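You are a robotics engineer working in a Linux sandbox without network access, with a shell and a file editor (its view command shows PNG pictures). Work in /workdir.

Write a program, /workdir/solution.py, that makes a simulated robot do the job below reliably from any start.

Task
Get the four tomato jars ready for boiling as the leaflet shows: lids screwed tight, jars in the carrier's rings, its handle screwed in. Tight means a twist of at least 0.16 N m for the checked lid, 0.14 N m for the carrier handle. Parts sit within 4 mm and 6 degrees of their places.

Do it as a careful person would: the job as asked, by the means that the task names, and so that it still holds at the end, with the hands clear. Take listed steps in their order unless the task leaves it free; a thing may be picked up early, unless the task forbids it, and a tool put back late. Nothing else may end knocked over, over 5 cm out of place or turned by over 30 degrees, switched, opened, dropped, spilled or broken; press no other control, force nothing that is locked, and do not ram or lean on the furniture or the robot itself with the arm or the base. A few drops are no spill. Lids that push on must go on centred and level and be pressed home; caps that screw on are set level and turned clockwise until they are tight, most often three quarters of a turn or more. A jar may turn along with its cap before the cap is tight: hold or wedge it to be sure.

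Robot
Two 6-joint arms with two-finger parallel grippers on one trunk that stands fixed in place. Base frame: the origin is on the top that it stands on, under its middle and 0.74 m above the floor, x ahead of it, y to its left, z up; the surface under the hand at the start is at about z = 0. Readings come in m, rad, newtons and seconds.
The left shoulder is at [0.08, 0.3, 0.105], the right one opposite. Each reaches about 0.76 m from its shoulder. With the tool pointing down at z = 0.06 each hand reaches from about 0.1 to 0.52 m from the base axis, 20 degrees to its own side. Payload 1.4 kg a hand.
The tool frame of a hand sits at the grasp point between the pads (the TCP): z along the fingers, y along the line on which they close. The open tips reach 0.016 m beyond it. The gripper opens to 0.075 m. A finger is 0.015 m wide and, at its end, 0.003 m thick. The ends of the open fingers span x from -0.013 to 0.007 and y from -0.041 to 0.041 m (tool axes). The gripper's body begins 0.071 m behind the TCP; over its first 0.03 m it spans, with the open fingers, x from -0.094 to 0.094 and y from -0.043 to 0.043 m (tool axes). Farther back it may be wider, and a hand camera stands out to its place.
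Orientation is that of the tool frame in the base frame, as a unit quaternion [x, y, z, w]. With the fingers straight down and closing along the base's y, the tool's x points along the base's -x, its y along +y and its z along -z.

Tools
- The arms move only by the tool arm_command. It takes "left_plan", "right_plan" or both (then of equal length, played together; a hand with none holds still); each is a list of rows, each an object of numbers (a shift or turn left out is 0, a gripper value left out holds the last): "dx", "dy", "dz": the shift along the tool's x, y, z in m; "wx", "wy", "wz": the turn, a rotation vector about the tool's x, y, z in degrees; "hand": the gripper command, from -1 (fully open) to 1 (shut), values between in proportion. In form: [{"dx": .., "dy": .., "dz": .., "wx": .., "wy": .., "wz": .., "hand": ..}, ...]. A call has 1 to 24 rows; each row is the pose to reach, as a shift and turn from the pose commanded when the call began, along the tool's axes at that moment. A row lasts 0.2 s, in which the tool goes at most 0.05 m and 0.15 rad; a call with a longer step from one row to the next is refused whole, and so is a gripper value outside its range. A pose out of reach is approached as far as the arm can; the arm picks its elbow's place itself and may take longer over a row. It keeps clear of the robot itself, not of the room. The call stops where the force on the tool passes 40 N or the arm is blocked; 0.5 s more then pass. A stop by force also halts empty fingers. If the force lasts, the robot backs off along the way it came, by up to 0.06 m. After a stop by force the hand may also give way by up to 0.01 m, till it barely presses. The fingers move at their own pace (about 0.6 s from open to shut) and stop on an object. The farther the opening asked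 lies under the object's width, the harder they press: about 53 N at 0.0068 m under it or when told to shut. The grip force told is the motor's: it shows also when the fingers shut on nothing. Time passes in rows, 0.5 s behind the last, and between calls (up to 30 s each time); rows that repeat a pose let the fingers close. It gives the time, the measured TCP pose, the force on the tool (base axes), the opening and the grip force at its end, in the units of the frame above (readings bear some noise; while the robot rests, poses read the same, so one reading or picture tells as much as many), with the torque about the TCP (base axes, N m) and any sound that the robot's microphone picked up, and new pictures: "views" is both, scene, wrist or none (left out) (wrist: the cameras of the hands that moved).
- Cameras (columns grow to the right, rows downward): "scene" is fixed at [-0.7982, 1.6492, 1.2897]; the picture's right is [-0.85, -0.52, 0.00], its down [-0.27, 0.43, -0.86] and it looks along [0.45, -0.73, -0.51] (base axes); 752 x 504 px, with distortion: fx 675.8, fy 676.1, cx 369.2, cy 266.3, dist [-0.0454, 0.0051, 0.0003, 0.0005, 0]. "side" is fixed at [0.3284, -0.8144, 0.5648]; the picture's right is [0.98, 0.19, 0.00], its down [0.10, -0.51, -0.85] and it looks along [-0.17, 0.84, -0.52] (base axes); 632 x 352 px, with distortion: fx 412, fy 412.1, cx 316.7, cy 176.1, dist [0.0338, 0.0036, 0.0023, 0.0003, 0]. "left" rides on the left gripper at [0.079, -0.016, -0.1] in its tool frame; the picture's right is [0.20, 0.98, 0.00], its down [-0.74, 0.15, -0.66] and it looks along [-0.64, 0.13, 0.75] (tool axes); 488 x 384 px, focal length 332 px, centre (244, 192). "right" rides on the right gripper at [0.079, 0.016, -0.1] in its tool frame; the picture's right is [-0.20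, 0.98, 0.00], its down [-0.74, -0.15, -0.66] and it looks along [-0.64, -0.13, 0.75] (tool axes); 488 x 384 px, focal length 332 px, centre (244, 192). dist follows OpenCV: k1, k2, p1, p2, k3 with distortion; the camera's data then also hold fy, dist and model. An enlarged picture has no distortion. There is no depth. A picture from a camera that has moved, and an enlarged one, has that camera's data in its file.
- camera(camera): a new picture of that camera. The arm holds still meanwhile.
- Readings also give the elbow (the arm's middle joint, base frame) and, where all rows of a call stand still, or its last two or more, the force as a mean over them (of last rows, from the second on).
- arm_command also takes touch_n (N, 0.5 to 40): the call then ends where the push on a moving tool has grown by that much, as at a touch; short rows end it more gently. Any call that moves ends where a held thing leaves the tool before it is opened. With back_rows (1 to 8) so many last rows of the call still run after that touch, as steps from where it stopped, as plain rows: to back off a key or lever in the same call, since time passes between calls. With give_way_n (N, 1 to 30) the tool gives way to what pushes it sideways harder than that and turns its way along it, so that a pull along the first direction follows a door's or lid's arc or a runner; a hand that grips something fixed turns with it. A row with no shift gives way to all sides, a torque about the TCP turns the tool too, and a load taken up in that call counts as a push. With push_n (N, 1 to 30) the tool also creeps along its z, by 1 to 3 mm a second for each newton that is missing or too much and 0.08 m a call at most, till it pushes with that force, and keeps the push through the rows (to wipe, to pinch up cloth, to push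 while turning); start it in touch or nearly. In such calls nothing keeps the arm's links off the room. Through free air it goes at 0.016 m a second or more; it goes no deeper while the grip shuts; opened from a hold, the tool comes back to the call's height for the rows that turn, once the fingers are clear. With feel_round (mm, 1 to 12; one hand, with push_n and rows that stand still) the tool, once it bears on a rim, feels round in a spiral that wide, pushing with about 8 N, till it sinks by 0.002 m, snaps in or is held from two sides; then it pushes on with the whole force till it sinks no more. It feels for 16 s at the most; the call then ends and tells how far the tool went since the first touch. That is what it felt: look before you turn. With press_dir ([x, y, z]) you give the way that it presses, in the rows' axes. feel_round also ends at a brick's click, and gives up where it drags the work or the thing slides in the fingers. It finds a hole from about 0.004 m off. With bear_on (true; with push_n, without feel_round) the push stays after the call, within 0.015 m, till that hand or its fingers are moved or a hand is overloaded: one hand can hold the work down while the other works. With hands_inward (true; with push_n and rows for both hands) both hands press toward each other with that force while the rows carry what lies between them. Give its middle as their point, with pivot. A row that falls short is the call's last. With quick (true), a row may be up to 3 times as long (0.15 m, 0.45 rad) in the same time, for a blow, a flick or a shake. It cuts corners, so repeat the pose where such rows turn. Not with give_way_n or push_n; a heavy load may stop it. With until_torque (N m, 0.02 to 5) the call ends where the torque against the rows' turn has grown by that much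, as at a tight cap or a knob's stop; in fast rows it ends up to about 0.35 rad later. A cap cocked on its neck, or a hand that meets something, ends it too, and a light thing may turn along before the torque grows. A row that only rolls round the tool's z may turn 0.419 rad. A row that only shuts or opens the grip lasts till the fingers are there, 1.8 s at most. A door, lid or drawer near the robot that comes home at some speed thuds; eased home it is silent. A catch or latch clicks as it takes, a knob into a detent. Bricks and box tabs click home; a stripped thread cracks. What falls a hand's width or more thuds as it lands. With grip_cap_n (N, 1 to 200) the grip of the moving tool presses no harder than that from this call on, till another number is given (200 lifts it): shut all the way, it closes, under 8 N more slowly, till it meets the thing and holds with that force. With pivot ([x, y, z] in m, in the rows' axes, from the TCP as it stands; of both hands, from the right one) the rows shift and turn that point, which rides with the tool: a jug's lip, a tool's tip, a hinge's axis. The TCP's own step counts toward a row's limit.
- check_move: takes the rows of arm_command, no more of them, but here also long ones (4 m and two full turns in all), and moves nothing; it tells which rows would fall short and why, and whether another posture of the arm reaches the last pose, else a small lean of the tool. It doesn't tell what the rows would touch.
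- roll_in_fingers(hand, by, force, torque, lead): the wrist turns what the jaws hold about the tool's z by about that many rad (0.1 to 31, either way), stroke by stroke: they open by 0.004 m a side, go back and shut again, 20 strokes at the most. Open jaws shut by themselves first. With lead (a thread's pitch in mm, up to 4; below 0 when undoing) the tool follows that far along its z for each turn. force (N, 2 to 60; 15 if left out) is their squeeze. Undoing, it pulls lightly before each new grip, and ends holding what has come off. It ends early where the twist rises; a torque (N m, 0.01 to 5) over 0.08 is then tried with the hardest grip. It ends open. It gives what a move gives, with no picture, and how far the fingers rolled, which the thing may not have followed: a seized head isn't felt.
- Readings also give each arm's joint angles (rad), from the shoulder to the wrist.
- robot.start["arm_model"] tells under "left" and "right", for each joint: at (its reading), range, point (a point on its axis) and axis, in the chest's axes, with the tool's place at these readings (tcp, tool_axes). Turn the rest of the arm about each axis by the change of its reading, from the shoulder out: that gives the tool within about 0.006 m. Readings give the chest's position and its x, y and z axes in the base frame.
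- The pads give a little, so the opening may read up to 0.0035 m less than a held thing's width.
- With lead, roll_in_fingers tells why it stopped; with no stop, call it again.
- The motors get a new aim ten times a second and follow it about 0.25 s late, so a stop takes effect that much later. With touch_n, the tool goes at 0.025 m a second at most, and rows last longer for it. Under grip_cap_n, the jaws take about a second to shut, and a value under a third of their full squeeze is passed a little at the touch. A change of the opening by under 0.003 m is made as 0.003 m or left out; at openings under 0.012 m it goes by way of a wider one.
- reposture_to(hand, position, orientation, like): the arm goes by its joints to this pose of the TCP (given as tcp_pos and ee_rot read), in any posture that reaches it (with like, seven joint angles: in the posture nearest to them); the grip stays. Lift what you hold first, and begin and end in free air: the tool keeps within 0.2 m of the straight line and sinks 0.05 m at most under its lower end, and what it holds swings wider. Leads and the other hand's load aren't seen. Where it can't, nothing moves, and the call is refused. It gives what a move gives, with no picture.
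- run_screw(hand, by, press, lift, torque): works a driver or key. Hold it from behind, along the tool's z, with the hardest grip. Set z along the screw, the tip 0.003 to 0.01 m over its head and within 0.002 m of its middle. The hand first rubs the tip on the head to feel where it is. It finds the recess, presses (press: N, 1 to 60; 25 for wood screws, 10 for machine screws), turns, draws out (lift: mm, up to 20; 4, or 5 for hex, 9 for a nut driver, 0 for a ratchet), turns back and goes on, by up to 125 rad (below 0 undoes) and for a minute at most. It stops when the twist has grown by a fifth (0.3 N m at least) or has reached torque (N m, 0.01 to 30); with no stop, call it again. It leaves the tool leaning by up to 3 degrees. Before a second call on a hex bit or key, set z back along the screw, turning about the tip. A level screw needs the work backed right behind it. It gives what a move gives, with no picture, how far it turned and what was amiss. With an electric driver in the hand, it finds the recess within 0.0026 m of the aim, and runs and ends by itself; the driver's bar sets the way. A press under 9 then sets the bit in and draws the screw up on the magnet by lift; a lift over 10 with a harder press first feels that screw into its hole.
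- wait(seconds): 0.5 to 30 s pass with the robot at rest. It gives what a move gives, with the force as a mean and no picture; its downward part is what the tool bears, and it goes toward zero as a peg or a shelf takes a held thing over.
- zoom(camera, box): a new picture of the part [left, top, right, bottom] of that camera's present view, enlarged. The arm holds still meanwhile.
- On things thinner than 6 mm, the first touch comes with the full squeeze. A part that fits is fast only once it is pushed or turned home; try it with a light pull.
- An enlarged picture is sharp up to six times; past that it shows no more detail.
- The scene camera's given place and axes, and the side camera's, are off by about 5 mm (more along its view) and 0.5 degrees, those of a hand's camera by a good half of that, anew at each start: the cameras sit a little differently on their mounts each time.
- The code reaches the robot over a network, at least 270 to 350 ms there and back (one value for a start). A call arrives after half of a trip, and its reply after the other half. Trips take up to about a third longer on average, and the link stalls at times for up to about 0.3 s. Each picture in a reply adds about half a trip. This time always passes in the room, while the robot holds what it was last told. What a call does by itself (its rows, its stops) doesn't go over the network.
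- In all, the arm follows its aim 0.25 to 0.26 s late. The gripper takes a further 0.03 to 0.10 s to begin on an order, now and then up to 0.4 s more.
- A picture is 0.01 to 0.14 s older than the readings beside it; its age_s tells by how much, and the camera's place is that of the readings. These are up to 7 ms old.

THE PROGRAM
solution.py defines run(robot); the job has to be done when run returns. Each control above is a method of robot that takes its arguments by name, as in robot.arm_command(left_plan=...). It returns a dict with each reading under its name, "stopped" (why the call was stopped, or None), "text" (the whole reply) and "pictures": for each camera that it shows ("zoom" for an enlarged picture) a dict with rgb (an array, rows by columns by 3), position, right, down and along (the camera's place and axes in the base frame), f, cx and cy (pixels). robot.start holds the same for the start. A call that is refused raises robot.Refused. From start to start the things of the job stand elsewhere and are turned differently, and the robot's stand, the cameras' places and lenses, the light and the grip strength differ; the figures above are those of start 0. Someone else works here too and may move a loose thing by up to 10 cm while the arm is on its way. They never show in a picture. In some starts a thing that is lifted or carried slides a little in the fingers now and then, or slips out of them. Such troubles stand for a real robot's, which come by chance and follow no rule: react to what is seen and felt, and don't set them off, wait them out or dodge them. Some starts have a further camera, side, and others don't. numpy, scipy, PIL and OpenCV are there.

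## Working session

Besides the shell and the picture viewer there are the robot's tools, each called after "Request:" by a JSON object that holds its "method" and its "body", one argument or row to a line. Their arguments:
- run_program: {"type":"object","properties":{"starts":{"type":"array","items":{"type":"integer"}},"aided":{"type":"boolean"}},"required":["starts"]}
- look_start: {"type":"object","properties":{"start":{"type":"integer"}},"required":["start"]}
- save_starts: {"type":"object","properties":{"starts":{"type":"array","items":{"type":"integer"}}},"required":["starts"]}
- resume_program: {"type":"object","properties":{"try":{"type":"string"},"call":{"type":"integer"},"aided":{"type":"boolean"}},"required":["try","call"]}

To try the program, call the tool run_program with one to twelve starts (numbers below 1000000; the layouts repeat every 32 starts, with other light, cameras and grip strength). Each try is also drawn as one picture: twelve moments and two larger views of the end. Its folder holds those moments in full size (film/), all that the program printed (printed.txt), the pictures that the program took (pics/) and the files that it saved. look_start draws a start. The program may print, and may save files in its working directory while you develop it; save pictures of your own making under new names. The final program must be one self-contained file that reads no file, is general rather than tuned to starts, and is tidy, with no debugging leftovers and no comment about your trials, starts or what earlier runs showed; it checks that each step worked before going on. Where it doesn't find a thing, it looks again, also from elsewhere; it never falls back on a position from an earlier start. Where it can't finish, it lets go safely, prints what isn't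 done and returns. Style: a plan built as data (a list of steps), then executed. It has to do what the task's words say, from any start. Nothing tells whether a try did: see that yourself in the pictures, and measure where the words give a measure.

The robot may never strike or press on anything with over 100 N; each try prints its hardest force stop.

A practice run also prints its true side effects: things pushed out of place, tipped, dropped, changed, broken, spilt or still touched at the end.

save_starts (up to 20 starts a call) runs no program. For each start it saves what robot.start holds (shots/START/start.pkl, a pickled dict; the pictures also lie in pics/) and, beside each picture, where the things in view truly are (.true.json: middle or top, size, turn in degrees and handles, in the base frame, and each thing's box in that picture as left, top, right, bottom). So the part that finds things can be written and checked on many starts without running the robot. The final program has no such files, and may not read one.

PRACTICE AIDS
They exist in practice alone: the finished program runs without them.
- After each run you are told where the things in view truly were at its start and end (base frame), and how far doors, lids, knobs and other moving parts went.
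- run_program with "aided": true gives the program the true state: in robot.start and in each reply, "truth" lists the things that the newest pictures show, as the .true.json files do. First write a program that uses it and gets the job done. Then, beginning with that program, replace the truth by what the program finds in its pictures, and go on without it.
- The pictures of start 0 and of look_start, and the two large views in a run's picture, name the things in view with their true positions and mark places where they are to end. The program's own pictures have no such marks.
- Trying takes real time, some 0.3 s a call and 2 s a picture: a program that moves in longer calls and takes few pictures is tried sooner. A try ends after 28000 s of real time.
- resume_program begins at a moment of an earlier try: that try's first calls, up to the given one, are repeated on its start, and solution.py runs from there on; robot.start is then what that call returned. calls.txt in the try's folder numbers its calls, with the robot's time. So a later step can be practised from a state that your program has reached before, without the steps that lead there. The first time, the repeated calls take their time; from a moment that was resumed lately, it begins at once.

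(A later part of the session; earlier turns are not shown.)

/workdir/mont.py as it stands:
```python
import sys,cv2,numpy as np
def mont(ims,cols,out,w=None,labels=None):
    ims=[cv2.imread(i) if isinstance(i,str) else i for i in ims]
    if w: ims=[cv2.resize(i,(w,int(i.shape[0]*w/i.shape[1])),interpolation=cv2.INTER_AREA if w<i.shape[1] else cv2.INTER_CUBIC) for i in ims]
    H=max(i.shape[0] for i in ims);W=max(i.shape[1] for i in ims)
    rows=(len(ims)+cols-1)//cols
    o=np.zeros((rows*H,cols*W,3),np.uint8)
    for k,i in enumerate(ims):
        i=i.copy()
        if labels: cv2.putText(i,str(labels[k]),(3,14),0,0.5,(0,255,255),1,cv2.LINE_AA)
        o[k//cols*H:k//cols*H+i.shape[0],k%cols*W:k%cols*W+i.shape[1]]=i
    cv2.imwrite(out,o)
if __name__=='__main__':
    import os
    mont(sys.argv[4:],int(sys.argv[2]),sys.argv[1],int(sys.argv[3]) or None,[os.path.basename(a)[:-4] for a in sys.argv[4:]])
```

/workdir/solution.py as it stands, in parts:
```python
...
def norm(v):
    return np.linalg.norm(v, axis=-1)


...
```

```bash
cd /workdir; cmp solution.py runs/064_start224000/solution.py && echo "same as tested"; grep -n -i -E "open\(|pickle|truth|imwrite|debug|todo|trace\(|sys\.path" solution.py; python3 - <<'E'
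import numpy as np,sys,os,glob
sys.path[:0]=['/workdir']
from mont import mont
D={0:((.362,-.011,177),[(.319,-.047),(.404,.027),(.324,.031),(.399,-.054)]),
2:((.337,.027,-90),[(.296,.067),(.378,-.015),(.379,.068),(.298,-.015)]),
4:((.314,.119,-105),[(.286,.17),(.363,.147),(.344,.069),(.265,.088)]),
5:((.353,.115,-70),[(.304,.138),(.404,.09),(.379,.166),(.33,.063)]),
7:((.335,-.144,166),[(.382,-.115),(.308,-.096),(.284,-.174),(.364,-.191)]),
9:((.323,.064,178),[(.282,.024),(.365,.104),(.285,.104),(.362,.022)]),
14:((.336,.025,-89),[(.298,.065),(.376,.068),(.298,-.017),(.379,-.014)]),
19:((.254,-.091,-21),[(.204,-.114),(.279,-.143),(.233,-.04),(.306,-.067)]),
20:((.234,-.098,-85),[(.271,-.053),(.28,-.134),(.188,-.061),(.199,-.142)]),
25:((.282,.122,55),[(.227,.111),(.292,.066),(.273,.179),(.339,.132)]),
28:((.3,.147,167),[(.271,.196),(.332,.097),(.25,.115),(.347,.178)]),
31:((.377,.021,92),[(.337,-.02),(.416,.064),(.337,.061),(.418,-.018)])}
R=0.0403*np.array([[1,1],[-1,1],[-1,-1],[1,-1]]);al=[]
for s,((x,y,t),J) in D.items():
    a=np.radians(t);P=R@np.array([[np.cos(a),-np.sin(a)],[np.sin(a),np.cos(a)]]).T+[x,y]
    al+=[1000*np.linalg.norm(P-j,axis=1).min() for j in J]
print('jar offsets mm: mean %.1f max %.1f'%(np.mean(al),np.max(al)))
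out=[];lab=[]
for d in sorted(glob.glob('runs/064_*')):
    fs=sorted([f for f in os.listdir(d+'/pics') if f.endswith('png')],key=lambda f:int(f.split('_')[0]))
    out.append(f'{d}/pics/{fs[-1]}');lab.append(d[-6:])
mont(out,4,'/workdir/v/a.png',340,lab)
d='runs/064_start224002/pics/'
fs=sorted([f for f in os.listdir(d) if f.endswith('zoom.png')],key=lambda f:int(f.split('_')[0]))
sel=[f for f in fs if 110<int(f.split('_')[0])<640][:66]
mont([d+f for f in sel],11,'/workdir/v/b.png',150,[f[:-9] for f in sel])
E
```

```text
same as tested
jar offsets mm: mean 1.6 max 3.0
```

View /workdir/v/a.png

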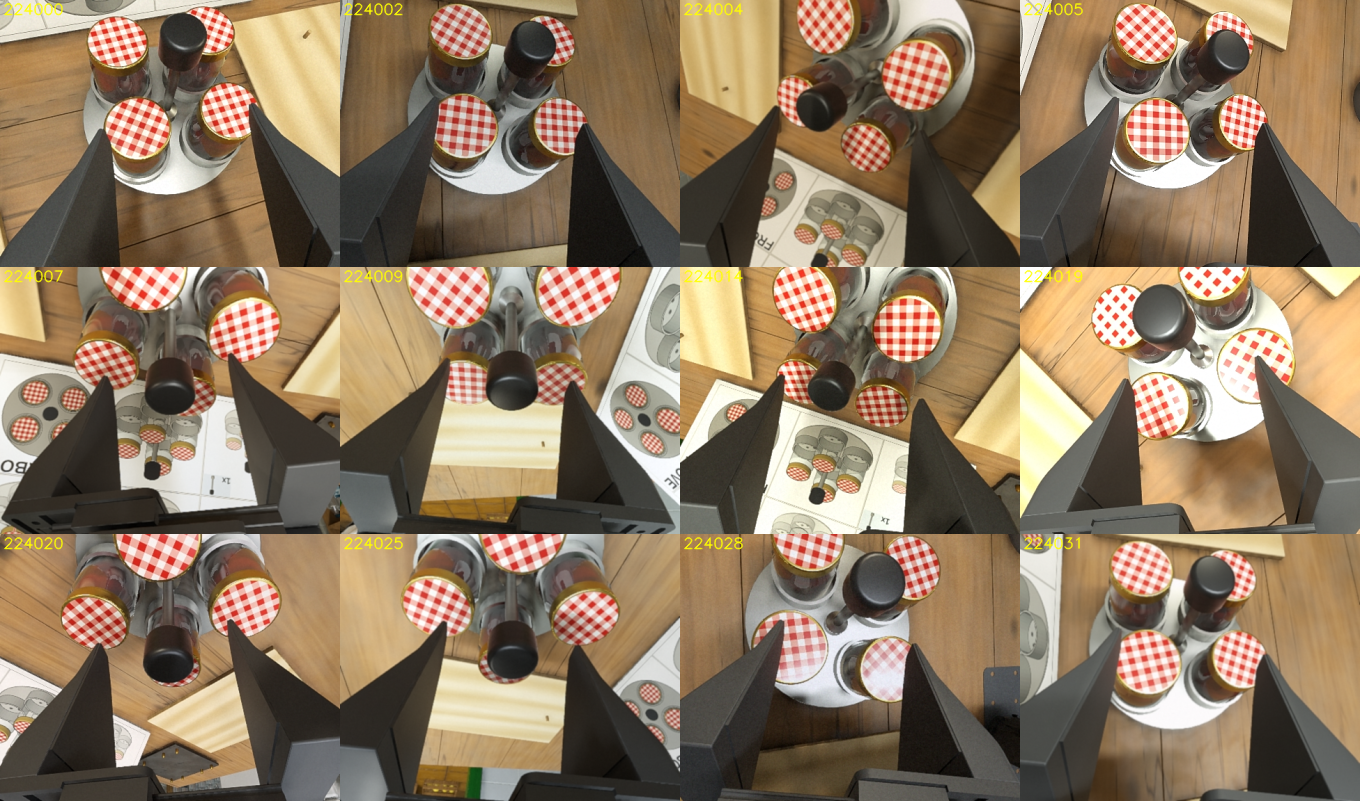

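View /workdir/v/b.png

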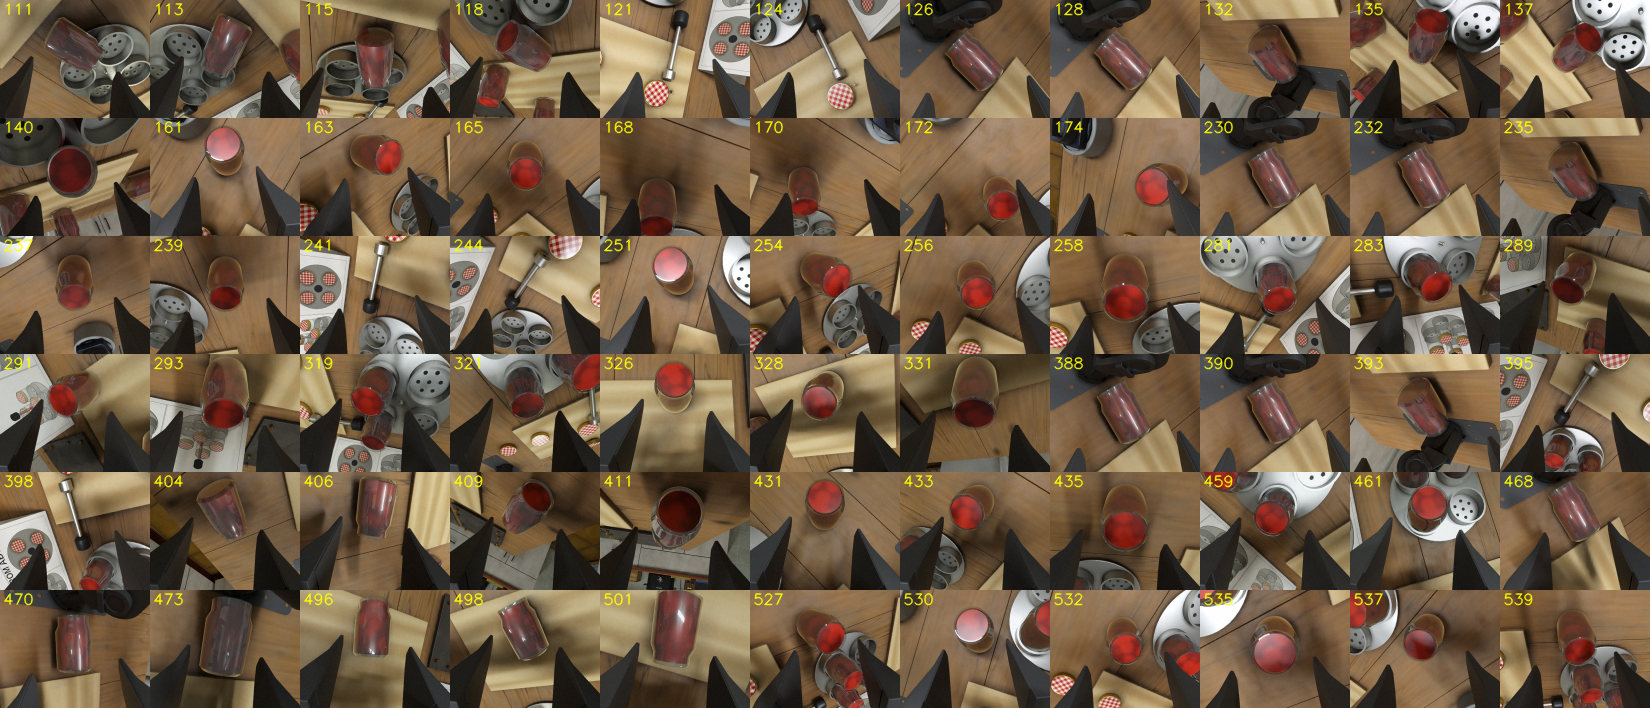

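```bash
cd /workdir; for d in runs/*; do n=$(wc -l < $d/solution.py 2>/dev/null); if [ "${n:-0}" -gt 500 ]; then echo "$(basename $d | cut -d_ -f1) lines=$n $(tail -1 $d/printed.txt | cut -c1-60)"; fi; done | sort | uniq -c
```

```text
      2 036 lines=2286 All done.
     12 043 lines=2331 All done.
     12 044 lines=2356 All done.
     12 045 lines=2356 All done.
     11 048 lines=2356 All done.
      1 048 lines=2356 Not done: stand jar 2 in its ring; set lid 2 on its jar; scr
     11 054 lines=2420 All done.
      1 054 lines=2420 Not done: set lid 4 on its jar; screw lid 4 down; tighten li
     12 058 lines=2428 All done.
     12 059 lines=2428 All done.
     11 061 lines=2431 All done.
      1 061 lines=2431 Not done: set the handle on its stud; screw the handle tight
     12 064 lines=2446 All done.
```

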